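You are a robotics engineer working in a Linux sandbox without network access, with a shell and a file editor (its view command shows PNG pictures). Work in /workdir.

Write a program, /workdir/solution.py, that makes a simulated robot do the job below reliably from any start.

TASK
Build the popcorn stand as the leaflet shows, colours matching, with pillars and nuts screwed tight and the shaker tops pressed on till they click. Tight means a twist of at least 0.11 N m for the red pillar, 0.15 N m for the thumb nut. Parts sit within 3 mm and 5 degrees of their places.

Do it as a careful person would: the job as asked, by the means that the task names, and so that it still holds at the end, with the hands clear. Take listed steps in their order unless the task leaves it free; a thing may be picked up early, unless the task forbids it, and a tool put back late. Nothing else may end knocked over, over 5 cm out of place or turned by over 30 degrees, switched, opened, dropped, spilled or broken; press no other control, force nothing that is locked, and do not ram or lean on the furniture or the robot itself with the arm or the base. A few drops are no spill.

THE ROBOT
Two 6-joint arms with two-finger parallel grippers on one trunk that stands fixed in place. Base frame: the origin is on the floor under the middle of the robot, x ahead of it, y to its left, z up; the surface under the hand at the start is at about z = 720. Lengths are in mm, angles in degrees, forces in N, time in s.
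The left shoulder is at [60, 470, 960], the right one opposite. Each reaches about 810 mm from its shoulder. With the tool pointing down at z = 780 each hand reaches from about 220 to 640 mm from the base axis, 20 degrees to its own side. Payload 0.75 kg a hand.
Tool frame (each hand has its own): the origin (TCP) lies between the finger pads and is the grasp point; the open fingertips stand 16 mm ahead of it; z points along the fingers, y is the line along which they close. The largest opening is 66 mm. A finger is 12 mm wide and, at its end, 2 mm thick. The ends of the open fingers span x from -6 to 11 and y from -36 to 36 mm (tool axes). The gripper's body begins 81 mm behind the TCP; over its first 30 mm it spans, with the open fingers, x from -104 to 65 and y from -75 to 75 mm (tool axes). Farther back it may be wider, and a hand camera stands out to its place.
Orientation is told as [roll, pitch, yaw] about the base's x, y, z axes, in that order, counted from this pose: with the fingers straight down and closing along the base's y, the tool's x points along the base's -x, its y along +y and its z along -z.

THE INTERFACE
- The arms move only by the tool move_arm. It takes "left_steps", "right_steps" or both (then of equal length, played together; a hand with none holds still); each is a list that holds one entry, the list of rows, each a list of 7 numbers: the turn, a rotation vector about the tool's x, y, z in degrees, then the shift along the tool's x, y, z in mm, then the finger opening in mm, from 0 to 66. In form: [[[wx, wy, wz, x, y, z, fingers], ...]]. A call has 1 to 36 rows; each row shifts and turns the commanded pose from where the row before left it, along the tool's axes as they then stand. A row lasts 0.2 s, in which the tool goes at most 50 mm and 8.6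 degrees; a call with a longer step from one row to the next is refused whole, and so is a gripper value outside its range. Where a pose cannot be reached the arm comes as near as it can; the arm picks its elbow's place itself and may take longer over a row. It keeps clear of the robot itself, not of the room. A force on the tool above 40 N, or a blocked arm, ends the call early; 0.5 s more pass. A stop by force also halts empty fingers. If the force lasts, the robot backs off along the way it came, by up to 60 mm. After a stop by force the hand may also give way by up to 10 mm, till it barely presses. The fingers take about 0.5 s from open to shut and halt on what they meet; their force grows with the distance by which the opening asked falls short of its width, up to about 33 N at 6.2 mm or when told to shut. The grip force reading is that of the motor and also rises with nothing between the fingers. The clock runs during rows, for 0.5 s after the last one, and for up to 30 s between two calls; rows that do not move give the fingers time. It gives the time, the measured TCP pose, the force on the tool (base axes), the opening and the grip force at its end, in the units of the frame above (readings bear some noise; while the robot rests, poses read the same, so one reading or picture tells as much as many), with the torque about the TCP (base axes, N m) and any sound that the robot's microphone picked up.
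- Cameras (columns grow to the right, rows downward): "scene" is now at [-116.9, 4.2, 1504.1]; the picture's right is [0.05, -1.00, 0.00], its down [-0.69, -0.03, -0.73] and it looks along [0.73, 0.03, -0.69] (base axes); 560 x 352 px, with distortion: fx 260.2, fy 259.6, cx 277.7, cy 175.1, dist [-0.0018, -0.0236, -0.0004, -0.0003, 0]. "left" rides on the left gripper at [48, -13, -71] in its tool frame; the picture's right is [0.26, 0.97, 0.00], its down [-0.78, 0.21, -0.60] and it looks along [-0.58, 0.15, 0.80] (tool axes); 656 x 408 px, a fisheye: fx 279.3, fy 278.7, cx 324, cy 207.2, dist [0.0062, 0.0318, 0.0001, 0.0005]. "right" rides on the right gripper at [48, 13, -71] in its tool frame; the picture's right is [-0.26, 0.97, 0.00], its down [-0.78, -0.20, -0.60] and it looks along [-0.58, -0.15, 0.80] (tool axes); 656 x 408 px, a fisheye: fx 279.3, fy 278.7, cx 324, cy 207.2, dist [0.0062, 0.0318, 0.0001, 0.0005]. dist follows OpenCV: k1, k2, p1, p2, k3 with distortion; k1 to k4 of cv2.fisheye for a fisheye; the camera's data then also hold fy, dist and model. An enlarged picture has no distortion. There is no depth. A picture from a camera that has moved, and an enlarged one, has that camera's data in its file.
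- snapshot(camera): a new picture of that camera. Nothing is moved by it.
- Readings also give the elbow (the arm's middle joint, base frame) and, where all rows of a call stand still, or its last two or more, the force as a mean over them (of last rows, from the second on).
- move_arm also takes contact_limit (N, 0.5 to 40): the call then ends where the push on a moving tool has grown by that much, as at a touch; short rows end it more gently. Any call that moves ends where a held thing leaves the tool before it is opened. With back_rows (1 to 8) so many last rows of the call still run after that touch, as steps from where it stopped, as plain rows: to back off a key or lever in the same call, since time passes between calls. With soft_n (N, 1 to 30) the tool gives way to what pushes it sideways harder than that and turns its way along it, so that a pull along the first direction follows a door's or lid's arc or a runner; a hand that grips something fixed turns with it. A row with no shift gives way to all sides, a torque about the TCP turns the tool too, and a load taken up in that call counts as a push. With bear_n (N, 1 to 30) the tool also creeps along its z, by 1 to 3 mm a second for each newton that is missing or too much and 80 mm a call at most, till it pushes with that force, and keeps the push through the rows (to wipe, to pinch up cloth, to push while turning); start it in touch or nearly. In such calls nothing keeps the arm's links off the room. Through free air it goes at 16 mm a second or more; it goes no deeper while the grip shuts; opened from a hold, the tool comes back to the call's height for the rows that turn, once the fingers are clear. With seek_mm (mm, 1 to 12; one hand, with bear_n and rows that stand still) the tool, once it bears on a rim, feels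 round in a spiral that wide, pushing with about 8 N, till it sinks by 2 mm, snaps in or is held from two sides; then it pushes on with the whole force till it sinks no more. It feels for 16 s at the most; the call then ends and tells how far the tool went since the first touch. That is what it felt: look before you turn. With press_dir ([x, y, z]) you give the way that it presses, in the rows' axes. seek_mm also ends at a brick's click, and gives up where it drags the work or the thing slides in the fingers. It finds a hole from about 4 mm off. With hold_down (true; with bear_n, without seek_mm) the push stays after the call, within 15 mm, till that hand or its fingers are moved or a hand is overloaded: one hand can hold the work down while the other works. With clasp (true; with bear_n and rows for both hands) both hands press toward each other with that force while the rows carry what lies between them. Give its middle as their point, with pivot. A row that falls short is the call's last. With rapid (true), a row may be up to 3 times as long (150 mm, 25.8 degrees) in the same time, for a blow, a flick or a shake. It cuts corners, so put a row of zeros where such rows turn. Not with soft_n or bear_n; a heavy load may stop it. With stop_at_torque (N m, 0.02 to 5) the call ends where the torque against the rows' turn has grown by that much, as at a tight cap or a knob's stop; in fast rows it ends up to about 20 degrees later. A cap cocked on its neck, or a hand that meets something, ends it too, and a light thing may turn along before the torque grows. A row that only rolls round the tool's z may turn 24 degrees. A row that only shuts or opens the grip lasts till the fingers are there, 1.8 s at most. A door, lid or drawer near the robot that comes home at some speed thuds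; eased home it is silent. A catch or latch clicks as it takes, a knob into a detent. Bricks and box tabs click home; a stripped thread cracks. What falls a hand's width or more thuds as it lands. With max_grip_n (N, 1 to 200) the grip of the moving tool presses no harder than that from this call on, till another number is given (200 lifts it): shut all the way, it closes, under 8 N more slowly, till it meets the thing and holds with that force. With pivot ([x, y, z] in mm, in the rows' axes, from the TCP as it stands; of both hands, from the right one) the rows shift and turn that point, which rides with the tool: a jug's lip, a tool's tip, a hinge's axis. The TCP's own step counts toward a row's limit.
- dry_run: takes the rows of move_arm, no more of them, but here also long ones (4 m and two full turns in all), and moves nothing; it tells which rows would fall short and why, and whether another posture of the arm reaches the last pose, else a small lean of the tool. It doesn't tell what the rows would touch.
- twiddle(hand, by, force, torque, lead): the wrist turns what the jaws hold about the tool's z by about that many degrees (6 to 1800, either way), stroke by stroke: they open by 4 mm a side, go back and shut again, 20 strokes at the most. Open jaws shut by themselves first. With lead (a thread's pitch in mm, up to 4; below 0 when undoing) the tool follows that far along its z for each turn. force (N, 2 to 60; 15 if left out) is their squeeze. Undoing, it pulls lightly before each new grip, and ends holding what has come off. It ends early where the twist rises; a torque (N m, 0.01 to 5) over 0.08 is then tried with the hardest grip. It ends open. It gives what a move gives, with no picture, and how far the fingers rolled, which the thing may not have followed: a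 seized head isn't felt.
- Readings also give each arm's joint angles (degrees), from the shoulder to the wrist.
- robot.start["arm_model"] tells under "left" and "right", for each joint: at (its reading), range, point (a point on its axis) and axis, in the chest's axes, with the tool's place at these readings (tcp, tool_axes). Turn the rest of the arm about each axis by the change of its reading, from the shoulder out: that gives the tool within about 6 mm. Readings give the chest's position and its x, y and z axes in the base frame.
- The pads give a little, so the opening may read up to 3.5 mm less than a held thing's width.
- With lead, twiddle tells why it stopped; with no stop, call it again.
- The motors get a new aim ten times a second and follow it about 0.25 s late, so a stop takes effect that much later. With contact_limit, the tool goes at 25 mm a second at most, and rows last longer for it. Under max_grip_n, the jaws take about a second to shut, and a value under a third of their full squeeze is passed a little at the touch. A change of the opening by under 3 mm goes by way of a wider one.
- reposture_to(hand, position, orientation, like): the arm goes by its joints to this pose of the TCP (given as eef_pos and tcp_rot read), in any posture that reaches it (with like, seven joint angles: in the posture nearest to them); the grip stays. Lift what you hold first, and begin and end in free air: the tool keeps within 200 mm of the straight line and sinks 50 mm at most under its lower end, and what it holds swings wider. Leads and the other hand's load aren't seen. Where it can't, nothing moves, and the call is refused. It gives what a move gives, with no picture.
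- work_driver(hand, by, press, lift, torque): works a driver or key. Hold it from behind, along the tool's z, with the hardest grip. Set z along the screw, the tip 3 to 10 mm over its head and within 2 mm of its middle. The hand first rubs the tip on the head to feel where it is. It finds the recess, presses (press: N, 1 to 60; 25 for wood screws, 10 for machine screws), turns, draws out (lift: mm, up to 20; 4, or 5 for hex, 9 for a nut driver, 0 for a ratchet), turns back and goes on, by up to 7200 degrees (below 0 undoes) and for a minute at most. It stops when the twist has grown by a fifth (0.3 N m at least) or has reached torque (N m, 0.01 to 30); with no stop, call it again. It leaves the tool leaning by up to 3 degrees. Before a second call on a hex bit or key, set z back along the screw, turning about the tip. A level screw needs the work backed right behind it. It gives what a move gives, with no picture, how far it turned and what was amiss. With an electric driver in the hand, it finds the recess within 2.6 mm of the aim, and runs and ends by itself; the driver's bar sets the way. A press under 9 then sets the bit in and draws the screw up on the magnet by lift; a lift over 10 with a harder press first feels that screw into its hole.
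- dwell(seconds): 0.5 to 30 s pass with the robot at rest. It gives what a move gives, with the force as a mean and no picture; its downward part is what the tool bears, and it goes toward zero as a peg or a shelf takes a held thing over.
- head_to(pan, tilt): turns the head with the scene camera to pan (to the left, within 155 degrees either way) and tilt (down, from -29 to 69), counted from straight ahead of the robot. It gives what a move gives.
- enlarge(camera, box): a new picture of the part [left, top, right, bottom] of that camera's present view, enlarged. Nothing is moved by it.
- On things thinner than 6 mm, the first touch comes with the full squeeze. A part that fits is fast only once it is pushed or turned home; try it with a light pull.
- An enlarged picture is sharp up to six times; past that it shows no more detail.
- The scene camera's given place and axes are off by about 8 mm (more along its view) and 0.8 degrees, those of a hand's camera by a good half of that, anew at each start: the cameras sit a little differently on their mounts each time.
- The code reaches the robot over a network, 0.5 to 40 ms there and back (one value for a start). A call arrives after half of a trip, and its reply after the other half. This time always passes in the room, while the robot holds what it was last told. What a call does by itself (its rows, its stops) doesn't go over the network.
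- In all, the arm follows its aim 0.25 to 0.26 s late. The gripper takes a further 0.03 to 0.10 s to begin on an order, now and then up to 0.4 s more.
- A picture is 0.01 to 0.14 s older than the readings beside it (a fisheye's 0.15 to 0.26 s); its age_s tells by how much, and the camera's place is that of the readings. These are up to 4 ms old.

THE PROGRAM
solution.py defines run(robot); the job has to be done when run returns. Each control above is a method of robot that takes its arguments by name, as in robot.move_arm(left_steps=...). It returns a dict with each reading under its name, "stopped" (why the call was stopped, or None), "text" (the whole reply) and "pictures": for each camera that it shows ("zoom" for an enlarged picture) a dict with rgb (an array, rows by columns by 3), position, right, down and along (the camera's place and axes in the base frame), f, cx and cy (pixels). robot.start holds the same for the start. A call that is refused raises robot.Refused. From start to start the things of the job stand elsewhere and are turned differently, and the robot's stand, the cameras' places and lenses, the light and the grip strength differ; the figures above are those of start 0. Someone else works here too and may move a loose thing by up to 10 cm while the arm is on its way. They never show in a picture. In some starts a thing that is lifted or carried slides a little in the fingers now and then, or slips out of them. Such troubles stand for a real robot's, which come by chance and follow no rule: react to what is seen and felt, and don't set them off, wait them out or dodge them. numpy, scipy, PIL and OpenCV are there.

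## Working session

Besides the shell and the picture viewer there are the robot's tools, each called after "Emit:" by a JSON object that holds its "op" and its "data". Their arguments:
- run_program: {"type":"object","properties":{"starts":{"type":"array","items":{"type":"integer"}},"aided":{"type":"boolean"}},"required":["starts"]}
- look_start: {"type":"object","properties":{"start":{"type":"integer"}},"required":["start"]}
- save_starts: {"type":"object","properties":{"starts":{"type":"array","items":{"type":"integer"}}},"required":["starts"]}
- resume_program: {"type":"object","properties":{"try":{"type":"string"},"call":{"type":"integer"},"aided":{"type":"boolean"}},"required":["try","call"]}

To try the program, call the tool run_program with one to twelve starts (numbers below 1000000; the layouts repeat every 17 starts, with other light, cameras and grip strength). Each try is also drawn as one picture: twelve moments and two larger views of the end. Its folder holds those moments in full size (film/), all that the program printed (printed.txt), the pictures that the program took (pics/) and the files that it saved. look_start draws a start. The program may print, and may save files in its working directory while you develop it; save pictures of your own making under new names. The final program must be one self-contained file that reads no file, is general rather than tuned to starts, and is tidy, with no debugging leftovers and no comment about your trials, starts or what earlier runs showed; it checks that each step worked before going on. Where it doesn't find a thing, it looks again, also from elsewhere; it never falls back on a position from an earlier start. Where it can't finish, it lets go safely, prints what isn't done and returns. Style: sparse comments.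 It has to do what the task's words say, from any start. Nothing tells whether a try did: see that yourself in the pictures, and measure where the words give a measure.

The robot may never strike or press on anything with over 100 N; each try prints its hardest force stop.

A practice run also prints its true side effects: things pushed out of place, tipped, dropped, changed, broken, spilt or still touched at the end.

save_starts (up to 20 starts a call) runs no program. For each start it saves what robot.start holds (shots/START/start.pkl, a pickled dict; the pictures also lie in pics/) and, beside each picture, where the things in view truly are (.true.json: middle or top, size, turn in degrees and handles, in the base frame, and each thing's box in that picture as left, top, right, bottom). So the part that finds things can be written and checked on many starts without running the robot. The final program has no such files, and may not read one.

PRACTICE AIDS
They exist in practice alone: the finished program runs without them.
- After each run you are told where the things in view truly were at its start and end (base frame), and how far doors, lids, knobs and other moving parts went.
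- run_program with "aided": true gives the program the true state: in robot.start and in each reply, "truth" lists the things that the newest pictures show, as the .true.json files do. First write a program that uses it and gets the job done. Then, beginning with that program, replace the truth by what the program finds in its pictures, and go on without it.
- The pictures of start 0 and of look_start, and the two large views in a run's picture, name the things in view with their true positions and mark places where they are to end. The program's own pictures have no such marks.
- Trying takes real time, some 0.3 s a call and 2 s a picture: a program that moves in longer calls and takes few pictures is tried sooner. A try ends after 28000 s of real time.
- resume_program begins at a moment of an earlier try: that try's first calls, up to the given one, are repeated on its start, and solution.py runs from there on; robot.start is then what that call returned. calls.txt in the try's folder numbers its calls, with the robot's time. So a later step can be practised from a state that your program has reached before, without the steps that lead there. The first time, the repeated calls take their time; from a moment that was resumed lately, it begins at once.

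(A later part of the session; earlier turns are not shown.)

```bash
cd /workdir; cat src/a_arm.py
```

```text
"""Builds the popcorn stand with two arms.

Lengths are in mm and angles in degrees, in the robot's base frame.
"""
from collections import Counter, namedtuple
from contextlib import suppress
from functools import cached_property
from itertools import combinations, product

import cv2
import numpy as np
from scipy.spatial.transform import Rotation

X, Y, Z = np.eye(3)
DOWN = np.diag([-1.0, 1.0, -1.0])


class Setback(Exception):
    """A step did not work this time."""


# ---------------------------------------------------------------- geometry

def vec(*values):
    return np.array(values, float)


def norm(v):
    return np.linalg.norm(v, axis=-1)


def unit(v):
    return v / (norm(v)[..., None] + 1e-12)


def rot(v):
    return Rotation.from_rotvec(v, degrees=True).as_matrix()


def rotvec(R):
    return Rotation.from_matrix(R).as_rotvec(degrees=True)


def about(i, j, angle):
    a = np.radians(angle)
    R = np.zeros(np.shape(a) + (3, 3))
    R[..., 3 - i - j, 3 - i - j] = 1
    R[..., i, i] = R[..., j, j] = np.cos(a)
    R[..., j, i] = np.sin(a)
    R[..., i, j] = -R[..., j, i]
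    return R


def rx(angle):
    return about(1, 2, angle)


def ry(angle):
    return about(2, 0, angle)


def rz(angle):
    return about(0, 1, angle)


def heading(v):
    return np.degrees(np.arctan2(v[..., 1], v[..., 0]))


def between(a, b):
    return np.degrees(np.arccos(np.clip((unit(a) * unit(b)).sum(-1), -1, 1)))


def wrap(angle):
    return (angle + 180) % 360 - 180


def swing(a, b):
    """The shortest rotation that takes direction a to direction b."""
    return rot(unit(np.cross(a, b) + [1e-9, 0, 0]) * between(a, b)[..., None])


# -------------------------------------------------------------------- arms

ELBOW, FOREARM, HAND = vec(59.55, 0, 300), 300.0, 199.7
UPPER_ARM, ELBOW_BEND = norm(ELBOW), between(ELBOW, Z)
LOWEST = vec(-120, -60, 21, -150, 4, -172)
HIGHEST = vec(120, 69.8, 160, 150, 123, 172)
FRICTION = vec(0.15, 0.76, 0.4, 0.13, 0.14, 0.1)
CAMERA = vec(48.05, -12.73, -70.95)
OPEN = 66.0


def chain(q):
    """Elbow, wrist, tool point and tool axes as seen from the shoulder."""
    R = rz(q[..., 0]) @ ry(q[..., 1])
    elbow = R @ ELBOW
    R = R @ ry(q[..., 2])
    wrist = elbow + R[..., 2] * FOREARM
    R = R @ rz(q[..., 3]) @ ry(q[..., 4]) @ rz(q[..., 5])
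    return elbow, wrist, wrist + R[..., 2] * HAND, R


class Arm:
    """One arm, steered in true joint angles with sag and friction fed forward."""

    def __init__(self, robot, side):
        self.robot, self.side = robot, side
        self.sign = 1 if side == 'left' else -1
        self.shoulder = vec(60, 470 * self.sign, 960)
        self.raw = np.zeros(6)
        self.correct(np.zeros(18))
        self.bias = np.zeros(6)
        self.opening = OPEN
        self.heard = ''
        self.held = self.grasp = None
        self.slipped, self.adrift = False, True
        self.read(robot.start)
        self.aim = self.raw - self.sag(self.raw)
        picture = robot.start['pictures'][side]
        self.mount = chain(self.raw)[3].T @ camera_axes(picture)

    def correct(self, errors):
        """Sets the joint offsets and the shift and turn of the camera and of the shoulder."""
        self.errors = errors
        self.origin, self.stance = self.shoulder + errors[12:15], rot(errors[15:])
        self.update()

    def forward(self, q):
        _, _, p, R = chain(q)
        return self.origin + p @ self.stance.T, self.stance @ R

    def inverse(self, p, R, least_bend=0.0):
        R = self.stance.T @ R
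        w = (p - self.origin) @ self.stance - HAND * R[..., 2]
        c = (norm(w) ** 2 - UPPER_ARM ** 2 - FOREARM ** 2) / (2 * UPPER_ARM * FOREARM)
        bend = np.maximum(np.arccos(np.clip(c, -1, 1)), np.radians(least_bend))
        lift = np.arctan2(FOREARM * np.sin(bend), UPPER_ARM + FOREARM * np.cos(bend))
        q1, q2 = heading(w), between(w, Z) - np.degrees(lift) - ELBOW_BEND
        q3 = np.degrees(bend) + ELBOW_BEND
        M = np.swapaxes(rz(q1) @ ry(q2 + q3), -1, -2) @ R
        q6 = heading(M[..., 2, :] * [-1, 1, 1])
        return np.stack([q1, q2, q3, heading(M[..., 2]), between(M[..., 2], Z), q6], -1)

    def reaches(self, q, margin=0.0):
        q, margin = q - self.errors[:6], margin * vec(1, 0.3, 1, 1, 1, 1)
        return ((q > LOWEST + margin) & (q < HIGHEST - margin)).all(-1)

    def jacobian(self, q, tip=np.zeros(3)):
        p, R = self.forward(q + np.vstack([np.zeros(6), np.eye(6) * 0.01]))
        p = p + R @ tip
        return np.hstack([p[1:] - p[0], rotvec(R[1:] @ R[0].T)]).T / 0.01

    @staticmethod
    def sag(q):
        a, b, c = np.sin(np.radians([q[1] + ELBOW_BEND, q[1] + q[2], q[1] + q[2] + q[4]]))
        return vec(0, 0.82 * a + 0.6 * b + 0.21 * c, 0.4 * b + 0.09 * c, 0, 0.1 * b + 0.3 * c, 0)

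    def camera(self, raw, errors):
        _, _, p, R = chain(raw + errors[:6])
        eye = p + R @ (CAMERA * [1, self.sign, 1] + errors[6:9])
        stance = rot(errors[15:])
        return (self.shoulder + errors[12:15] + stance @ eye,
                stance @ R @ rot(errors[9:12]) @ self.mount)

    def read(self, reply):
        """Takes in a reply; the rounded joint readings are refined by the pose."""
        def get(name):
            return np.array(reply[f'{self.side}_{name}'], float)
        q = get('joint angles')[[0, 1, 3, 4, 5, 6]]
        q[[0, 3, 5]] *= -self.sign
        _, _, p, R = chain(q)
        told = Rotation.from_euler('xyz', get('tcp_rot'), degrees=True).as_matrix() @ DOWN
        weight = vec(0.4, 0.4, 0.4, 1, 1, 1)
        J = self.jacobian(q) * weight[:, None]
        miss = np.r_[get('eef_pos') - self.shoulder - p, rotvec(told @ R.T)] * weight
        self.raw = q + np.linalg.solve(J.T @ J + np.eye(6), J.T @ miss)
        self.force, self.torque = get('wrist_force'), get('wrist_torque')
        self.width = float(get('gripper_width'))
        self.stopped = reply.get('stopped')
        self.heard += str(reply.get('heard') or '')
        self.reply = reply  #dbg
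        self.update()

    def update(self):
        self.q = self.raw + self.errors[:6]
        self.p, self.R = self.forward(self.q)

    def anchor(self):
        """Sets the commanded pose anew, so that it is known exactly."""
        aim = self.raw - self.sag(self.raw)
        _, _, p, R = chain(aim)
        like = np.insert(self.raw * [-self.sign, 1, 1, -self.sign, 1, -self.sign], 2, 0)
        turn = Rotation.from_matrix(R @ DOWN).as_euler('xyz', degrees=True)
        with suppress(self.robot.Refused):
            self.read(self.robot.reposture_to(hand=self.side, position=(p + self.shoulder).tolist(),
                                              orientation=turn.tolist(), like=like.tolist()))
            self.aim, self.bias, self.adrift = aim, np.zeros(6), False

    def send(self, aims, **options):
        """Plays commanded joint angles as rows; False if the robot stopped."""
        rows = []
        for aim in aims:
            (p0, R0), (p1, R1) = self.forward(self.aim), self.forward(aim)
            turn = rotvec(R0.T @ R1)
            limit = 23.5 if norm(turn[:2]) < 1e-4 and norm((R0.T @ (p1 - p0))[:2]) < 1e-3 else 8.5
            n = int(max(norm(turn) / limit, norm(p1 - p0) / 49)) + 1
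            for i in range(n):
                shift = (R0 @ rot(turn * i / n)).T @ (p1 - p0) / n
                rows.append(np.r_[turn / n, shift, self.opening].round(4).tolist())
            self.aim = np.array(aim)
        for i in range(0, len(rows), 36):
            reply = self.robot.move_arm(**{self.side + '_steps': [rows[i:i + 36]]}, **options)
            self.read(reply)
            self.stopped = self.stopped or next((k for k in reply if 'out of reach' in k), None)
            log_move(self, len(rows))
            if self.stopped:
                self.slipped = 'left the tool' in self.stopped
                self.aim, self.adrift = self.raw.copy(), True
                return False
        return True

    def lag(self):
        """How far each joint's command runs ahead of the joint."""
        return self.aim + self.sag(self.raw) - self.bias - self.raw

    def follow(self, path, free=True, **options):
        """Moves through true joint angles; free moves also train the bias."""
        lead, last, aims = np.clip(self.lag(), -FRICTION, FRICTION), self.q, []
        start = self.q
        for q in path:
            lead = np.clip(lead + (q - last) * 16, -FRICTION, FRICTION)
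            aims.append(q - self.errors[:6] - self.sag(q) + self.bias + lead)
            last = q
        done = self.send(aims, **options)
        if done and free:
            driven = (abs(lead) >= FRICTION) & (abs(last - start) > 0.03)
            self.bias = np.clip(self.bias + 0.35 * driven * (last - self.q), -0.8, 0.8)
        return done

    def line(self, p, R, step=10.0, start=None):
        """Joint angles along a straight line of the tool."""
        q = self.q if start is None else start
        p0, R0 = self.forward(q)
        turn = rotvec(R @ R0.T)
        n = int(max(norm(p - p0) / step, norm(turn) / 7)) + 1
        t = np.arange(1, n + 1)[:, None] / n
        return self.inverse(p0 + (p - p0) * t, rot(turn * t) @ R0)

    def rise(self, q, height):
        """Joint angles that lead straight up to a height, as nearly as the arm can."""
        p, R = self.forward(q)
        if height < p[2] + 2:
            return q[None]
        path = self.inverse(np.linspace(p, vec(*p[:2], height), int((height - p[2]) / 30) + 2)[1:], R, 12)
        return np.vstack([q, np.clip(path, LOWEST + self.errors[:6], HIGHEST + self.errors[:6])])

    def arc(self, a, b, bow=0.0):
        """Joint angles along a line of the joints, bowed sideways by the first joint."""
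        def at(t):
            return a + np.outer(t, b - a) + np.outer(4 * t * (1 - t), [bow, 0, 0, 0, 0, 0])
        q = at(np.linspace(0, 1, 13))
        p, R = self.forward(q)
        turns = norm(rotvec(R[1:] @ np.swapaxes(R[:-1], 1, 2)))
        n = int(12 * max(norm(np.diff(p, axis=0)).max() / 42, turns.max() / 7.6,
                         abs(np.diff(q[:, :3], axis=0)).max() / 7)) + 1
        return at(np.arange(1, n + 1) / n)

    def slide(self, p, R=None, step=10.0, **options):
        path = self.line(p, self.R if R is None else R, step)
        if not self.reaches(path, -2.5).all():
            raise Setback('a place is out of reach')
        return self.follow(path, **options)

    def settle(self, p, R, within=0.6, tip=np.zeros(3), height=1.5, turn=1.0, tries=6):
        """Corrects in free air until the tool's point `tip` stands where it should."""
        weight = 1 / vec(within, within, height, 1, 1, turn)
        for _ in range(tries):
            miss = np.r_[p + R @ tip - self.p - self.R @ tip, rotvec(R @ self.R.T)] * weight
            if max(norm(miss[:2]), abs(miss[2]), norm(miss[3:5]), abs(miss[5])) < 1:
                return
            J = self.jacobian(self.q, tip) * weight[:, None]
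            options = []
            for used in range(8):
                joints = [j for j in range(6) if j > 2 or used >> j & 1]
                change = np.zeros(6)
                A = J[:, joints]
                change[joints] = np.linalg.solve(A.T @ A + 0.05 * np.eye(len(joints)), A.T @ miss)
                options.append((norm(J @ change - miss) ** 2 + 0.2 * len(joints), change))
            change = min(options, key=lambda option: option[0])[1]
            if not self.follow([self.q + 0.9 * change * (abs(change) > 0.04)]):
                return

    def lower(self, p, R, step=2.5, push=6.0):
        """Sinks to p in short steps until something bears; gives the height left."""
        z = self.p[2]
        while self.p[2] > p[2] + 1 and z > self.p[2] - push:
            z = min(z, self.p[2]) - min(step, max(self.p[2] - p[2], 1.5))
            q = self.inverse(vec(*p[:2], z), R)
            q[3:] = self.inverse(vec(*p[:2], max(z, self.p[2] - step)), R)[3:]
            if not self.follow([q], free=False):
                break
        return self.p[2] - p[2]

    def clicked(self):
        return 'snap' in self.heard or 'click' in self.heard

    def press(self, push):
        """Bears down ever harder, without drifting aside, until something clicks."""
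        p, R, aside = self.p, self.R, np.zeros(3)
        for depth in np.arange(4, push + 1, 2):
            aside = np.clip(aside + 0.8 * (p - self.p) * [1, 1, 0], -8, 8)
            q = self.inverse(vec(*p[:2], self.p[2] - depth) + aside, R)
            q[3:] = self.inverse(vec(*p[:2], self.p[2]), R)[3:]
            if self.clicked() or not self.follow([q], free=False):
                break

    def roll(self, angle, sink=0.0, step=23.0, **options):
        """Turns about the tool's axis."""
        n = int(abs(angle) / step) + 1
        p, R = self.forward(self.aim)
        t = np.arange(1, n + 1) / n
        return self.send(self.inverse(p + np.outer(t * sink, R[:, 2]), R @ rz(t * angle)), **options)

    def twist(self):
        """The torque against a tightening turn of the tool."""
        return -self.torque @ self.R[:, 2]

    def ease(self):
        """Stops pressing on whatever the tool touches, without turning back."""
        self.send([np.r_[(self.raw - self.sag(self.raw) + self.bias)[:5], self.aim[5]]])

    def fingers(self, opening, **options):
        self.opening = float(np.clip(opening, 0, OPEN))
        self.send([self.aim] * 2, **options)


def camera_axes(picture):
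    u, _, v = np.linalg.svd(np.c_[picture['right'], picture['down'], picture['along']])
    return u @ v
```

```bash
cd /workdir; cat src/b_shapes.py
```

```text
# ------------------------------------------------------------------ shapes

def circle(x, y, r, n=32):
    a = np.arange(n) * 2 * np.pi / n
    return np.c_[x + r * np.cos(a), y + r * np.sin(a)]


def oblong(x0, y0, x1, y1, r=0.0):
    corners = [(x1 - r, y1 - r), (x0 + r, y1 - r), (x0 + r, y0 + r), (x1 - r, y0 + r)]
    return np.vstack([np.roll(circle(*corner, r, 16), -4 * i, 0)[:5 if r else 1]
                      for i, corner in enumerate(corners)])


def mirrored(half):
    return np.vstack([half, np.array(half, float)[::-1] * [-1, 1]])


def raised(points, z):
    return np.c_[points, np.full(len(points), float(z))]


def grid(*axes):
    return np.stack(np.meshgrid(*axes, indexing='ij'), -1).reshape(-1, len(axes)).astype(float)


def trace(loops, step):
    """Points and directions along closed polygons."""
    points, ways = [], []
    for loop in loops:
        for a, b in zip(loop, np.roll(loop, -1, 0)):
            n = int(norm(b - a) / step) + 1
            points += [a + (b - a) * (i + 0.5) / n for i in range(n)]
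            ways += [unit(b - a)] * n
    return np.array(points), np.array(ways)


def both(a, b):
    """The signed distance to the common part of two shapes at right angles."""
    return np.minimum(np.maximum(a, b), 0) + np.hypot(np.maximum(a, 0), np.maximum(b, 0))


class Figure:
    """The signed distance to a plane figure whose first loop is the outer one."""

    def __init__(self, loops, grain):
        self.low, self.high, self.grain = loops[0].min(0) - 30, loops[0].max(0) + 30, grain
        inside = np.zeros(np.int32((self.high - self.low) / grain + 2)[::-1], np.uint8)
        cv2.fillPoly(inside, [np.int32((loop - self.low) / grain + 0.5) for loop in loops], 1)
        self.field = grain * (cv2.distanceTransform(1 - inside, cv2.DIST_L2, 0)
                              - cv2.distanceTransform(inside, cv2.DIST_L2, 0) + inside)

    def distance(self, u, v):
        a, b = np.clip(u, self.low[0], self.high[0]), np.clip(v, self.low[1], self.high[1])
        column = np.int32((a - self.low[0]) / self.grain + 0.5)
        row = np.int32((b - self.low[1]) / self.grain + 0.5)
        return self.field[row, column] + np.hypot(u - a, v - b)


class Block:
    """A box, given by two opposite corners, that only has to be kept clear of."""

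    def __init__(self, *corners):
        low, high = vec(*corners).reshape(2, 3)
        self.middle, self.half = (low + high) / 2, (high - low) / 2
        self.size = norm(self.half)

    def distance(self, P):
        x, y, z = np.moveaxis(abs(P - self.middle) - self.half, -1, 0)
        return both(both(x, y), z)


class Plate:
    """A flat part between two heights, with holes and printed marks."""

    def __init__(self, rim, bottom, top, holes=(), marks=(), floor=None, step=4.0):
        self.bottom, self.top, self.floor = bottom, top, floor
        self.whole, self.holed = Figure([rim], 0.5), Figure([rim, *holes], 0.5)
        self.points, self.ways = trace([rim, *holes, *marks], step)
        self.cloud = np.vstack([raised(trace([rim], 14)[0], z) for z in (bottom, top)])
        self.middle = (self.cloud.min(0) + self.cloud.max(0)) / 2
        self.size = norm(self.cloud - self.middle).max()

    def distance(self, P):
        x, y, z = np.moveaxis(P, -1, 0)
        d = both(self.holed.distance(x, y), np.maximum(z - self.top, self.bottom - z))
        if self.floor is None:
            return d
        return np.minimum(d, both(self.whole.distance(x, y),
                                  np.maximum(z - self.floor, self.bottom - z)))

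    def outline(self, eye):
        return raised(self.points, self.top if eye[2] > 0 else self.bottom), raised(self.ways, 0)


class Round:
    """A body of revolution.

    The profile lists (radius, height); rings are its visible circles as (radius,
    height, rounding); sides are the profile's segments that show as straight
    edges; paint is where it bears its colour.
    """

    def __init__(self, profile, rings, sides, paint):
        self.profile, self.rings, self.sides = np.array(profile, float), rings, sides
        self.section = Figure([mirrored(profile)], 0.25)
        self.radius, self.top = self.profile.max(0)
        self.cloud = np.vstack([raised(circle(0, 0, r, 12), z) for r, z in profile])
        self.paint = np.vstack([raised(circle(0, 0, r, 19), z) for r, z in paint])
        self.middle = Z * self.top / 2
        self.size = norm(self.cloud - self.middle).max()

    def distance(self, P):
        return self.section.distance(np.hypot(P[..., 0], P[..., 1]), P[..., 2])

    def outline(self, eye):
        points, ways = [], []
        for r, z, rounding in self.rings:
            out = raised(circle(0, 0, 1, int(min(max(12 + 2 * r, 450 * r / norm(eye)), 64))), 0)
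            core = out * (r - rounding) + Z * (z - rounding)
            sight = eye - core
            slope = np.arctan2(-(sight * out).sum(1), sight[:, 2])[:, None]
            keep = (slope[:, 0] > 0) & (slope[:, 0] < np.pi / 2) | (rounding < 2)
            slope = np.where(slope > 0, np.minimum(slope, np.pi / 2), np.minimum(-slope, 0.8))
            points.append((core + rounding * (out * np.cos(slope) + Z * np.sin(slope)))[keep])
            ways.append(np.cross(Z, out)[keep])
        for i in self.sides:
            (r0, z0), (r1, z1) = self.profile[i:i + 2]
            c = (r0 + (r1 - r0) * (eye[2] - z0) / (z1 - z0)) / (norm(eye[:2]) + 1e-9)
            for sign in (-1, 1) if abs(c) < 1 else ():
                out = rz(heading(eye) + sign * np.degrees(np.arccos(c)))[:, 0]
                a, b = out * r0 + Z * z0, out * r1 + Z * z1
                n = int(norm(np.cross(b - a, unit(eye - a))) * 6 / self.radius) + 1
                points.append(a + np.outer(np.arange(n) + 0.5, b - a) / n)
                ways.append(np.tile(unit(b - a), (n, 1)))
        points, ways = np.vstack(points), np.vstack(ways)
        seen = self.shows(points, eye)
        return points[seen], ways[seen]

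    def facing(self, eye):
        """How squarely each spot of paint shows from `eye`."""
        rise = self.distance(self.paint + 4 * unit(eye - self.paint)) / 4
        return np.clip(4 * rise - 0.5, 0, 1)

    def shows(self, points, eye):
        steps = np.arange(1.5, 2 * self.size, 1.5)[:, None, None]
        return self.distance(points + steps * unit(eye - points)).min(0) > -0.3


class Stack:
    """The shape of several things that stand on one another."""

    def __init__(self, things):
        self.things, self.middle = things, things[0].middle

    def outline(self, eye):
        outlines = [thing.outline(eye, [other for other in self.things[1:] if other is not thing])
                    for thing in self.things]
        return [np.vstack(part) for part in zip(*outlines)]


TABLE = 720.0
AREA = np.array([[250.0, -650.0], [830.0, 560.0]])
PAD_X = 2.3
POCKETS = {'blue': -66.0, 'yellow': 0.0, 'red': 66.0}
STUDS = {'left': -119.0, 'right': 119.0}
POCKET_Y, STUD_Y, SLOT_Y = -53.0, 22.0, 42.0

BASE = Plate(oblong(-135, -82.5, 135, 82.5, 12), 0, 20, floor=12,
             holes=[circle(x, POCKET_Y, 20) for x in POCKETS.values()])
RACK = Plate(oblong(-133, -38, 133, 54, 12), 0, 8,
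             holes=[*(circle(x, 0, 27.35) for x in POCKETS.values()),
                    *(circle(x, 0, 3.9, 12) for x in STUDS.values()),
                    oblong(-15.65, SLOT_Y - 2.5, 15.65, SLOT_Y + 2.5)])
SIGN = Plate(mirrored([(12.6, 0), (14.6, 2), (14.7, 18), (29.8, 18), (29.8, 50.6),
                       (65, 55), (65, 92)]), -2, 2, marks=[oblong(-62, 57.7, 62, 89.1)], step=3)
BOARD = Plate(oblong(-130, -140, 130, 140, 12), 0, 9)
LEAFLET = Plate(oblong(-210, 0, 210, 297), -30, 0)
PILLAR = Round([(12.5, 0), (12.5, 44.5), (3, 44.5), (3, 62.5)],
               rings=[(12.5, 0, 0), (12.5, 44.5, 0.5), (2.2, 62.5, 0)], sides=[0, 2],
               paint=[(12.5, 8), (12.5, 22), (12.5, 36)])
NUT = Round([(12.5, 0), (12.5, 16), (11.3, 18.8), (8.5, 20)],
            rings=[(12.5, 0, 0), (12.5, 20, 4)], sides=[0],
            paint=[(12.5, 7), (12.5, 14), (7, 20)])
TUB = Round([(21, 0), (29, 85), (27, 85), (19, 3)],
            rings=[(21, 0, 0), (29, 85, 0)], sides=[0],
            paint=[(22.5, 15), (25, 42), (27.5, 70)])
SHAKER = Round([(19, 0), (19, 50), (17.8, 52.8), (15.4, 55), (15.4, 64.5), (13.9, 66)],
               rings=[(19, 0, 0), (19, 19, 0), (19, 41, 0), (19, 54, 4), (15.4, 66, 1.5)], sides=[0, 3],
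               paint=[(19, 22), (19, 38)])
TOP = Round([(19, 0), (19, 15), (18, 16)],
            rings=[(19, 0, 0), (19, 16, 1.2)], sides=[0],
            paint=[(19, 8), (14, 16), (5, 16)])

# The parts in the leaflet's order: place on the base, arm, and the part to aim by.
# A part meets its stud or hole `entry` above its place and sinks freely to `rest` above it.
Seat = namedtuple('Seat', 'place side guide entry rest')
SEATS = {
    **{f'{s} pillar': Seat(vec(x, STUD_Y, 20), s, 'base', 11, 4.2) for s, x in STUDS.items()},
    'rack': Seat(vec(0, STUD_Y, 64.5), 'left', 'base', 18, 0),
    **{f'{s} nut': Seat(vec(x, STUD_Y, 72.5), s, 'rack', 10, 6) for s, x in STUDS.items()},
    'sign': Seat(vec(0, STUD_Y + SLOT_Y, 54.5), 'left', 'rack', 18, 0),
    **{f'{c} tub': Seat(vec(x, STUD_Y, 20), 'right', 'rack', 53, 0) for c, x in POCKETS.items()},
    **{f'{c} shaker': Seat(vec(x, POCKET_Y, 12), 'right', 'base', 8, 0) for c, x in POCKETS.items()},
    **{f'{c} top': Seat(vec(x, POCKET_Y, 68), 'right', f'{c} shaker', 10, 0)
       for c, x in POCKETS.items()}}
TIGHT = {PILLAR: 0.11, NUT: 0.15}


class Thing:
    """A shape at a place."""

    def __init__(self, name, shape, p=np.zeros(3), R=np.eye(3), colour=None):
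        self.name, self.shape, self.p, self.R, self.colour = name, shape, p, R, colour

    def at(self, p, R=None):
        return Thing(self.name, self.shape, p, self.R if R is None else R, self.colour)

    def place(self, local):
        return local @ self.R.T + self.p

    def moved(self, p, R):
        """The thing as seen from outside the frame (p, R) that it is given in."""
        return self.at(p + R @ self.p, R @ self.R)

    def within(self, p, R):
        return self.at((self.p - p) @ R, R.T @ self.R)

    def local(self, P):
        return (P - self.p) @ self.R

    @property
    def middle(self):
        return self.place(self.shape.middle)

    @property
    def cloud(self):
        return self.place(self.shape.cloud)

    @property
    def tilt(self):
        return between(self.R[:, 2], Z)

    def distance(self, P):
        return self.shape.distance(self.local(P))

    def outline(self, eye, others=()):
        """The edges seen from `eye`, as points and directions."""
        points, ways = self.shape.outline(self.local(eye))
        points, ways = self.place(points), ways @ self.R.T
        for other in others:
            rays = unit(eye - points)
            along = ((other.middle - points) * rays).sum(1)
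            near = norm(other.middle - points - along[:, None] * rays) < other.shape.size
            if near.any() and other.shape.size < 170:
                steps = np.arange(-other.shape.size, other.shape.size, 2.5)[:, None]
                steps = np.clip(along[near] + steps, 4, norm(eye - points[near]))
                near[near] = other.distance(points[near] + steps[..., None] * rays[near]).min(0) < 0.8
                points, ways = points[~near], ways[~near]
        return points, ways


def finger(heights, opening, side, across=(-1, 1)):
    """Points on a finger's two faces at these heights of the tool's frame."""
    u, v, z = grid(across, (0, 1), heights).T
    x = np.interp(z, [-45, 16], [0, PAD_X]) + u * np.interp(z, [-75, -45, 16], [22, 29, 6])
    return np.c_[x, side * (opening / 2 + v * np.minimum(2 + 0.38 * (16 - z), 25)), z]
```

```bash
cd /workdir; cat src/c_vision.py
```

```text
# ------------------------------------------------------------------ vision

def sample(image, uv):
    flat = np.float32(uv).reshape(-1, 2)
    padded = np.resize(flat, (len(flat) // 512 + 1, 512, 2))
    values = cv2.remap(image, padded, None, cv2.INTER_LINEAR).reshape(-1, *image.shape[2:])
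    return values[:len(flat)].reshape(*uv.shape[:-1], *image.shape[2:])


def blur(image, sigma):
    return cv2.GaussianBlur(image, (0, 0), sigma)


def ramp(value, low, high):
    return np.clip((value - low) / (high - low), 0, 1)


class View:
    """A picture with its camera; channels are log brightness and two colour ratios."""

    def __init__(self, picture, eye, R, hidden=None):
        self.eye, self.R, self.rgb = eye, R, picture['rgb']
        self.focus = vec(picture['f'], picture.get('fy', picture['f']))
        self.centre = vec(picture['cx'], picture['cy'])
        self.fisheye = picture['dist'] if picture.get('model') == 'fisheye' else None
        r, g, b = cv2.split(np.log(blur(np.float32(self.rgb), 0.7) + 8))
        self.image = cv2.merge([(r + g + b) / 3, 2.5 * (r - g), 1.5 * (b - g)])
        self.mask = np.ones_like(r) if hidden is None else np.float32(~hidden)
        if self.fisheye is not None:
            v, u = np.indices(r.shape)
            self.mask *= np.hypot(u - self.centre[0], v - self.centre[1]) < 1.13 * self.focus[0]
        self.mask[[0, -1]] = self.mask[:, [0, -1]] = 0
        self.mask = cv2.erode(self.mask, np.ones((5, 5)))
        gx, gy = (cv2.Sobel(blur(self.image, 0.8), -1, *d) / 8 for d in ((1, 0), (0, 1)))
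        flow = cv2.merge([(gx * gx - gy * gy).sum(2), 2 * (gx * gy).sum(2)])
        self.faint = 0.008 + 1.5 * np.sqrt(np.median(norm(flow)[self.mask > 0]))
        self.flow = np.float32(flow / (norm(flow)[..., None] + self.faint ** 2))

    def project(self, P, eye=None, R=None):
        d = (P - (self.eye if eye is None else eye)) @ (self.R if R is None else R)
        if self.fisheye is None:
            return d[..., :2] / np.maximum(d[..., 2:], 1) * self.focus + self.centre
        r = np.hypot(d[..., :1], d[..., 1:2]) + 1e-9
        a = np.arctan2(r, d[..., 2:])
        bent = a * np.polyval([*self.fisheye[::-1], 1], np.minimum(a * a, 2))
        return d[..., :2] * (bent / r) * self.focus + self.centre

    def normals(self, points, ways):
        uv = self.project(points)
        along = unit(self.project(points + 0.1 * ways) - uv)
        return uv, along[..., ::-1] * [1, -1]

    def cover(self, points):
        """Leaves the convex hull of these points out of all fits."""
        hull = cv2.convexHull(np.int32(self.project(points)))
        cv2.fillConvexPoly(self.mask, hull, 0)
        cv2.polylines(self.mask, [hull], True, 0, 9)

    @cached_property
    def fields(self):
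        return {sigma: blur(self.flow * self.mask[..., None], sigma) for sigma in (1.5, 3)}

    def scale(self, P):
        """Roughly the pixels per mm at P."""
        return self.focus[0] / (norm(P - self.eye) if self.fisheye is not None
                                else (P - self.eye) @ self.R[:, 2])

    def agreement(self, sigma, points, ways, moved):
        """How well edges run along an outline, for each moved copy of its points."""
        n = self.normals(points, ways)[1]
        doubled = np.float32(np.c_[n[:, 0] ** 2 - n[:, 1] ** 2, 2 * n[:, 0] * n[:, 1]])
        return sample(self.fields[sigma], self.project(moved)).reshape(len(moved), -1) @ doubled.ravel()

    def match(self, points, ways, reach):
        """Finds an edge across each outline point: points, pixels, normals, weights."""
        shown = sample(self.mask, self.project(points)) > 0.99
        points = points[shown]
        uv, n = self.normals(points, ways[shown])
        steps = np.arange(-reach - 1, reach + 1.01, 0.5)
        across = uv[:, None] + n[:, None] * steps[:, None]
        along = n[:, None, ::-1] * [1.5, -1.5]
        strip = sum(sample(self.image, across + k * along) for k in (-1, 0, 1)) / 3
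        G = norm(strip[:, 2:] - strip[:, :-2])
        a, b, c, steps = G[:, :-2], G[:, 1:-1], G[:, 2:], steps[2:-2]
        doubled = np.c_[n[:, 0] ** 2 - n[:, 1] ** 2, 2 * n[:, 0] * n[:, 1]]
        aligned = (unit(sample(self.flow, across[:, 2:-2])) * doubled[:, None]).sum(2)
        strength = b * b / (b * b + self.faint ** 2) * ramp(aligned, 0.2, 0.8)
        strength *= (b >= a) & (b > c) & (sample(self.mask, across[:, 2:-2]) > 0.99)
        liked = strength * b ** 0.3 * np.exp(-0.5 * (steps / reach) ** 2)
        best = np.arange(len(points)), liked.argmax(1)
        bend = np.minimum(a[best] - 2 * b[best] + c[best], -1e-9)
        offset = steps[best[1]] + 0.25 * np.clip((a[best] - c[best]) / bend, -1, 1)
        return points, uv + n * offset[:, None], n, strength[best]

    @cached_property
    def colours(self):
        """How much each pixel looks red, yellow, blue or like varnished wood."""
        red, blue = self.image[..., 1] / 2.5, self.image[..., 2] / 1.5
        red = red - np.clip(np.median(red[self.mask > 0]) - 0.08, -0.1, 0.1)
        blue = blue - np.clip(np.median(blue[self.mask > 0]) + 0.18, -0.12, 0.12)
        maps = {'red': ramp(red, 0.25, 0.5) * ramp(red + 1.5 * blue, 0, 0.2),
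                'yellow': ramp(-blue - 0.5 * red, 0.4, 0.6) * ramp(-blue - 2 * red, -0.05, 0.15),
                'blue': ramp(blue - red, 0.3, 0.5) * ramp(blue, 0.08, 0.2),
                'wood': ramp(red, 0.14, 0.28) * ramp(-blue - red, -0.2, -0.05)}
        maps['wood'] *= 1 - maps['yellow']
        return {name: np.float32(image * self.mask) for name, image in maps.items()}


def overhead(views):
    """Blends pictures taken from one place into a view straight down, a pixel a mm."""
    (x0, y0), (x1, y1) = AREA[0] - [50, 100], AREA[1] + [130, 50]
    eye, height = views[0].eye, TABLE + 15
    P = grid(np.arange(x1, x0, -1), np.arange(y1, y0, -1), [height]).reshape(int(x1 - x0), -1, 3)
    rgb, total = np.zeros(P.shape), np.zeros(P.shape[:2])
    for view in views:
        uv = view.project(P)
        weight = np.maximum(np.minimum(uv, vec(*view.mask.shape[::-1]) - 1 - uv), 0).prod(2)
        rgb[weight > 0] += sample(view.rgb, uv[weight > 0]) * weight[weight > 0, None]
        total += weight
    picture = {'rgb': np.uint8(rgb / (total[..., None] + 1e-9) + 0.5),
               'f': eye[2] - height, 'cx': y1 - eye[1], 'cy': x1 - eye[0]}
    return View(picture, eye, np.c_[-Y, -X, -Z], hidden=total == 0)


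def adjust(misses, weights, x, spread, scale):
    """Robust least squares for parameters that are 0 within `spread` beforehand."""
    for _ in range(2):
        r = misses(x)
        J = np.array([misses(x + step) - r for step in 1e-3 * np.eye(len(x))]).T / 1e-3
        change = np.zeros(len(x))
        for _ in range(5):
            w = weights / (1 + ((r + J @ change) / scale) ** 2)
            change = -np.linalg.solve(J.T @ (w[:, None] * J) + np.diag(spread ** -2.0),
                                      J.T @ (w * r) + x / spread ** 2)
        x = x + change
    return x


def off_edge(view, found, P=None, eye=None, R=None):
    points, pixels, normals, _ = found
    return ((view.project(points if P is None else P, eye, R) - pixels) * normals).sum(1)


def likeness(thing, views, others=()):
    """The share of a thing's visible outline that lies on edges in the pictures."""
    good = count = 0
    for view in views:
        found = view.match(*thing.outline(view.eye, others), 2)
        slack = max(1.0, 0.5 * view.scale(thing.middle))
        good += (found[3] * ramp(-abs(off_edge(view, found)) / slack, -1.5, -0.75)).sum()
        count += len(found[0])
    return good / max(count, 25)


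def fit(thing, views, spread, others=(), frame=np.eye(3), pivot=None, tries=400):
    """Fits a thing's outline to pictures.

    `spread` tells how far it may shift along and turn about the axes of `frame`.
    Gives the fitted thing and its likeness.
    """
    spread = np.maximum(vec(*spread), 1e-3)
    pivot = thing.middle if pivot is None else pivot

    def turned(x):
        return rot(x[..., 3:] @ frame.T)

    def moved(P, x):
        shift = pivot + x[..., :3] @ frame.T
        return (P - pivot) @ np.swapaxes(turned(x), -1, -2) + shift[..., None, :]

    def posed(x):
        return thing.at(moved(thing.p[None], x)[0], turned(x) @ thing.R)

    x = np.zeros(6)
    outlines = [thing.outline(view.eye, others) for view in views]
    if tries:
        outlines = [(P[::len(P) // 100 + 1], T[::len(P) // 100 + 1]) for P, T in outlines]
        random, scatter = np.random.default_rng(0), np.diag(spread ** 2)
        for sigma, rounds in ((3, (4, 2, 1)), (1.5, (1, 1, 1, 1))):
            for more in rounds:
                xs = x + random.standard_normal((more * tries, 6)) @ np.linalg.cholesky(scatter).T
                score = sum(view.agreement(sigma, P, T, moved(P, xs))
                            for view, (P, T) in zip(views, outlines))
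                best = xs[np.argsort(0.05 * norm(xs / spread) ** 2 - score)[:20]]
                x, scatter = best[0], (best - best[0]).T @ (best - best[0]) / 20
    for reach in (4, 3, 2, 1.5):
        now = posed(x)
        found = [view.match(*now.outline(view.eye, others), reach) for view in views]
        before = [thing.place(now.local(f[0])) for f in found]

        def misses(x):
            return np.concatenate([off_edge(view, f, moved(P, x))
                                   for view, f, P in zip(views, found, before)])
        x = adjust(misses, np.concatenate([f[3] for f in found]), x, spread, reach / 4)
    return posed(x), likeness(posed(x), views, others)


def clearest(views, thing, count, others=()):
    """The pictures that show a thing largest and most nearly whole."""
    def worth(view):
        return sample(view.mask, view.project(thing.cloud)).mean() ** 2 * view.scale(thing.middle)
    views = [view for view in sorted(views, key=worth)[::-1][:count + 2] if worth(view) > 0.2]
    if others:
        views.sort(key=lambda view: -worth(view) * shown(thing, view, others))
    return views[:count]


def shown(thing, view, others):
    points = thing.outline(view.eye, others)[0]
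    return sample(view.mask, view.project(points)).sum() / len(thing.outline(view.eye)[0])


def scan(views, poses, places, sigma, keep, tints=None):
    """The likeliest few of all the poses, each with its middle tried over all places."""
    hits, tiles = [], np.floor(places[:, :2] / (35 * sigma)) @ [1000, 1]
    for tile in np.unique(tiles):
        here = places[tiles == tile]
        shifts = (here - here.mean(0))[:, None]
        moved = [pose.at(pose.p + here.mean(0) - pose.middle * [1, 1, 0]) for pose in poses]
        used = clearest(views, moved[0], 3)
        for pose in moved:
            score = np.zeros(len(here))
            for view in used:
                P, T = pose.outline(view.eye)
                P, T = P[::len(P) // 100 + 1], T[::len(P) // 100 + 1]
                score += view.agreement(sigma, P, T, P + shifts) / len(P) / len(used)
                if tints:
                    score += 0.3 * painted(pose, view, tints[view], shifts) / len(used)
            hits.append((score.max(), pose.at(pose.p + shifts[score.argmax(), 0])))
    best = []
    for _, pose in sorted(hits, key=lambda hit: -hit[0]):
        if len(best) < keep and all(norm(pose.cloud - b.cloud).max() > 10 * sigma for b in best):
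            best.append(pose)
    return best


def painted(thing, view, tint, shifts=0, unseen=0):
    """How much of a round thing's coloured surface shows that colour; `unseen` if none is in view."""
    pixels = view.project(thing.place(thing.shape.paint) + shifts)
    facing = thing.shape.facing(thing.local(view.eye))
    share = sample(tint, pixels) @ facing / (0.3 if thing.shape is TUB else 0.5)
    return np.minimum((share + unseen) / (sample(view.mask, pixels) @ facing + 1), 1)


def may_be(thing, view):
    """How well a thing's colour agrees with a picture."""
    if isinstance(thing.shape, Plate):
        return 1
    return min(2 * painted(thing, view, view.colours[thing.colour], unseen=1), 1)


def borrowed(thing, view, known):
    """The share of a nut's outline that runs along edges of plates, which look much like it."""
    if thing.shape is not NUT:
        return 0
    edges = [other.place(raised(other.shape.points, z)) for other in known
             if isinstance(other.shape, Plate) for z in (other.shape.bottom, other.shape.top)]
    pixels = view.project(thing.outline(view.eye)[0])
    apart = norm(pixels[:, None] - view.project(np.vstack(edges))).min(1)
    return (apart < 3 * view.scale(thing.middle)).mean()


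def rested(thing, floor):
    return thing.at(thing.p + Z * (floor - thing.cloud[:, 2].min()))


def lying(shape, yaw):
    """The turn of a round thing on its side, with its top toward `yaw`."""
    (r0, z0), (r1, z1) = shape.profile[:2]
    return rz(yaw) @ ry(heading(vec(r1 - r0, z1 - z0)))


def find_plate(view, thing, yaws, low, high):
    places = grid(*map(np.arange, low, high, (5, 5)), [0])
    poses = [thing.at(thing.p, rz(yaw) @ thing.R) for yaw in yaws]
    fits = [fit(pose, [view], (4, 4, 0.5, 0, 0, 2), tries=100)[0]
            for pose in scan([view], poses, places, 3, 6)]
    fits = [fit(pose, [view], (4, 4, 4, 0.5, 0.5, 1), tries=0) for pose in fits]
    return max(fits, key=lambda f: f[1])


def find_flat(views, thing, known, area):
    """Looks for a flat part that is turned about as it was, or else lies any way round."""
    places = grid(*map(np.arange, *area, (4, 4)), [0])
    best = thing, 0
    kept = [thing.at(thing.p, rz(yaw) @ thing.R) for yaw in range(-40, 41, 4)]
    fallen = [rested(thing.at(thing.p, rz(yaw)), TABLE + 4) for yaw in range(0, 360, 5)]
    for poses in (kept, fallen):
        for pose in scan(views[:1], poses, places, 3, 4) if best[1] < 0.5 else ():
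            found = fit(pose, views, (4, 4, 4, 1, 1, 2), known, tries=100)
            if found[1] > best[1] and shown(found[0], views[0], known) > 0.5:
                best = found
    return best


def find_round(views, thing, known, area=AREA):
    """Looks for a round part, standing or lying, that is none of the known things."""
    places = grid(*map(np.arange, *area, (2, 2)), [0])
    places[:, 2] = floor_under(places, known)
    tints, lit = {}, False
    for view in views:
        tint = tints[view] = view.colours[thing.colour].copy()
        for other in known:
            if other.colour == thing.colour and (other.middle - view.eye) @ view.R[:, 2] > 0:
                cv2.fillConvexPoly(tint, cv2.convexHull(np.int32(view.project(other.cloud))), 0)
        middles = view.project(places + Z * min(thing.shape.top / 2, 30))
        lit |= sample(blur(tint, 10), middles) > 0.04
    places = places[lit]
    for other in known:
        places = places[other.distance(places + 12 * Z) > 2]
    best = thing, 0
    for turns, odds in (([np.eye(3)], 1), (lying(thing.shape, np.arange(0, 360, 12)), 0.8)):
        poses = [rested(thing.at(thing.p, R), 0) for R in turns]
        for pose in scan(views, poses, places, 1.5, 4, tints):
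            for floor in floors_near(pose, known):
                sight = pose.middle - views[0].eye
                guess = pose.at(pose.p + sight * (rested(pose, floor).p - pose.p)[2] / sight[2])
                found, score = fit(guess, views, leeway(pose, known, 3), known, tries=80)
                colour = max(painted(found, view, tints[view]) for view in views)
                share = max(shown(found, view, known) for view in views)
                sunk = (floor_under(found.cloud, known) - found.cloud[:, 2] > 4).mean()
                score -= max(min(borrowed(found, view, known) for view in views) - 0.2, 0)
                score *= odds * min(1.5 * colour, 1) * min(2 * share, 1) * (1 - sunk)
                free = all(min(other.distance(found.middle), norm(other.middle - found.middle) - 9) > 3
                           for other in known)
                if score > best[1] and free:
                    best = found, score
        if best[1] > 0.7:
            break
    return best


def floors_near(thing, known):
    ring = raised(circle(0, 0, thing.shape.radius + 3, 12), 0)
    return np.unique(floor_under(thing.middle + ring, known))


def leeway(thing, known, shift):
    """How far a part at rest may be from where it is thought to be."""
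    if isinstance(thing.shape, Plate):
        return shift, shift, 1.5, 1, 3 if thing.tilt > 45 else 1, 2
    lean = 1 if len(floors_near(thing, known)) == 1 else 14 if thing.shape.top < 30 else 4
    return shift, shift, 1.5, lean, lean, 5 if thing.tilt > 10 else 0


def floor_under(P, known):
    """The height of the table, or of the board, base or rack, under these points."""
    floor = np.full(P.shape[:-1], TABLE)
    for other in known:
        if (shape := other.shape) in (BOARD, BASE, RACK):
            level = other.p[2] if shape is RACK else TABLE
            x, y, _ = np.moveaxis(other.local(P * [1, 1, 0] + level * Z), -1, 0)
            for figure, height in ((shape.whole, shape.floor), (shape.holed, shape.top)):
                if height:
                    floor = np.maximum(floor, (figure.distance(x, y) < 0) * (level + height))
    return floor


def hand_view(arm, picture):
    view = View(picture, *arm.camera(arm.raw, arm.errors))
    for side in (-1, 1):
        for z in range(16, -64, -10):
            view.cover(finger(vec(z + 1, z - 10), arm.width, side) @ arm.R.T + arm.p)
    return view


ARM_ERRORS = vec(1.5, 1.5, 1.5, 3, 3, 3, 4, 4, 5, 0.4, 0.4, 0.3, 5, 5, 5, 0.8, 0.8, 0.01)


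def calibrate(arms, shots, top, base):
    """Fits the errors of both arms and of the scene camera to their pictures of the base.

    Gives the base, the scene camera's error and the likeness in each hand picture.
    """
    spread = np.r_[ARM_ERRORS, ARM_ERRORS, 8, 8, 8, 0.8, 0.8, 0.8, 30, 30, 0.1, 0.01, 0.01, 3]
    views, told = [view for _, _, view in shots] + [top], (top.eye, top.R)
    level = base.at(vec(*base.p[:2], TABLE), rz(heading(base.R[:, 0])))

    def cameras(x):
        hands = [arm.camera(raw, x[18 * arms.index(arm):][:18]) for arm, raw, _ in shots]
        return hands + [(told[0] + x[36:39], rot(x[39:42]) @ told[1])]

    def placed(x):
        return level.at(level.p + x[42:45], rot(x[45:]) @ level.R)

    x = np.zeros(48)
    for doubt, scales in ((3.5, (40, 15, 6, 2, 1)), (1, (4, 2, 1)), (0, (0.5,)), (0, (0.4,))):
        seen = [fit(base, [view], doubt * vec(4, 4, 4, 1, 1, 1), pivot=view.eye, tries=200)
                if doubt else (base, likeness(base, [view])) for view in views[:-1]] + [(base, 1)]
        found = [view.match(*pose.outline(view.eye), 2) for view, (pose, _) in zip(views, seen)]
        points = [pose.local(f[0]) for f, (pose, _) in zip(found, seen)]
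        weights = np.concatenate([f[3] * score ** 4 for f, (_, score) in zip(found, seen)])

        def misses(x):
            now = placed(x)
            return np.concatenate([off_edge(view, f, now.place(P), *camera)
                                   for view, f, P, camera in zip(views, found, points, cameras(x))])
        for scale in scales:
            x = adjust(misses, weights / max(scale, 1) ** 2, x, spread, scale)
        for view, camera in zip(views, cameras(x)):
            view.eye, view.R = camera
        base = placed(x)
        log('   calib', vec(*[s for _, s in seen]))
    for arm, errors in zip(arms, x[:36].reshape(2, 18)):
        arm.correct(errors)
        log('   errors', errors)
    log('   scene', x[36:42])
    return base, x[36:42], vec(*[likeness(base, [view]) for view in views[:-1]])


def round_parts():
    parts = [Thing(f'{colour} {name}', shape, colour=colour) for name, shape in
             (('tub', TUB), ('shaker', SHAKER), ('top', TOP)) for colour in POCKETS]
    return parts + [Thing(f'{side} {name}', shape, colour=colour) for name, shape, colour in
                    (('pillar', PILLAR, 'red'), ('nut', NUT, 'wood')) for side in STUDS]


def find_fixtures(view):
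    """Finds the rack and the sign, the two boards and the leaflet."""
    def find(name, shape, height, lean, low, high):
        thing, score = find_plate(view, Thing(name, shape, Z * (TABLE + height), rx(lean)),
                                  range(-102, -77, 4), low, high)
        log('   found', name, thing.p.round(), round(heading(thing.R[:, 0]), 1), round(score, 2))
        return thing
    rack = find('rack', RACK, 25, 0, (420, 60), (700, 440))
    left = fit(Thing('left board', BOARD, vec(*rack.p[:2], TABLE), rz(heading(rack.R[:, 0]))),
               [view], (3, 3, 0, 0, 0, 1), [rack], tries=50)[0]
    sign = find('sign', SIGN, 9, 90, left.p[:2] + [70, -50], left.p[:2] + [150, 50])
    right = find('right board', BOARD, 0, 0, (450, -520), (660, -180))
    middle = (left.p[1] + right.p[1]) / 2
    leaflet = find('leaflet', LEAFLET, 0, 64, (720, middle - 20), (850, middle + 20))
    sign.colour, rack.colour = 'red', 'wood'
    holder = Thing('holder', Block(-30, -10, 0, 30, 10, 16), sign.p, rz(heading(sign.R[:, 0])))
    ribs = Thing('ribs', Block(-36, -50, 9, 36, 50, 20), left.p, left.R)
    prop = Thing('prop', Block(-210, 30, 0, 210, 200, 60), leaflet.p, rz(heading(leaflet.R[:, 0])))
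    wall = Thing('wall', Block(-500, -100, 0, 1500, 0, 2000), Y * (middle - 590))
    return [rack, sign, left, right, leaflet, holder, ribs, prop, wall,
            Thing('table', Block(100, -1000, 0, 1000, 1000, TABLE)),
            Thing('trunk', Block(-300, -600, 0, 175, 600, 830))]
```

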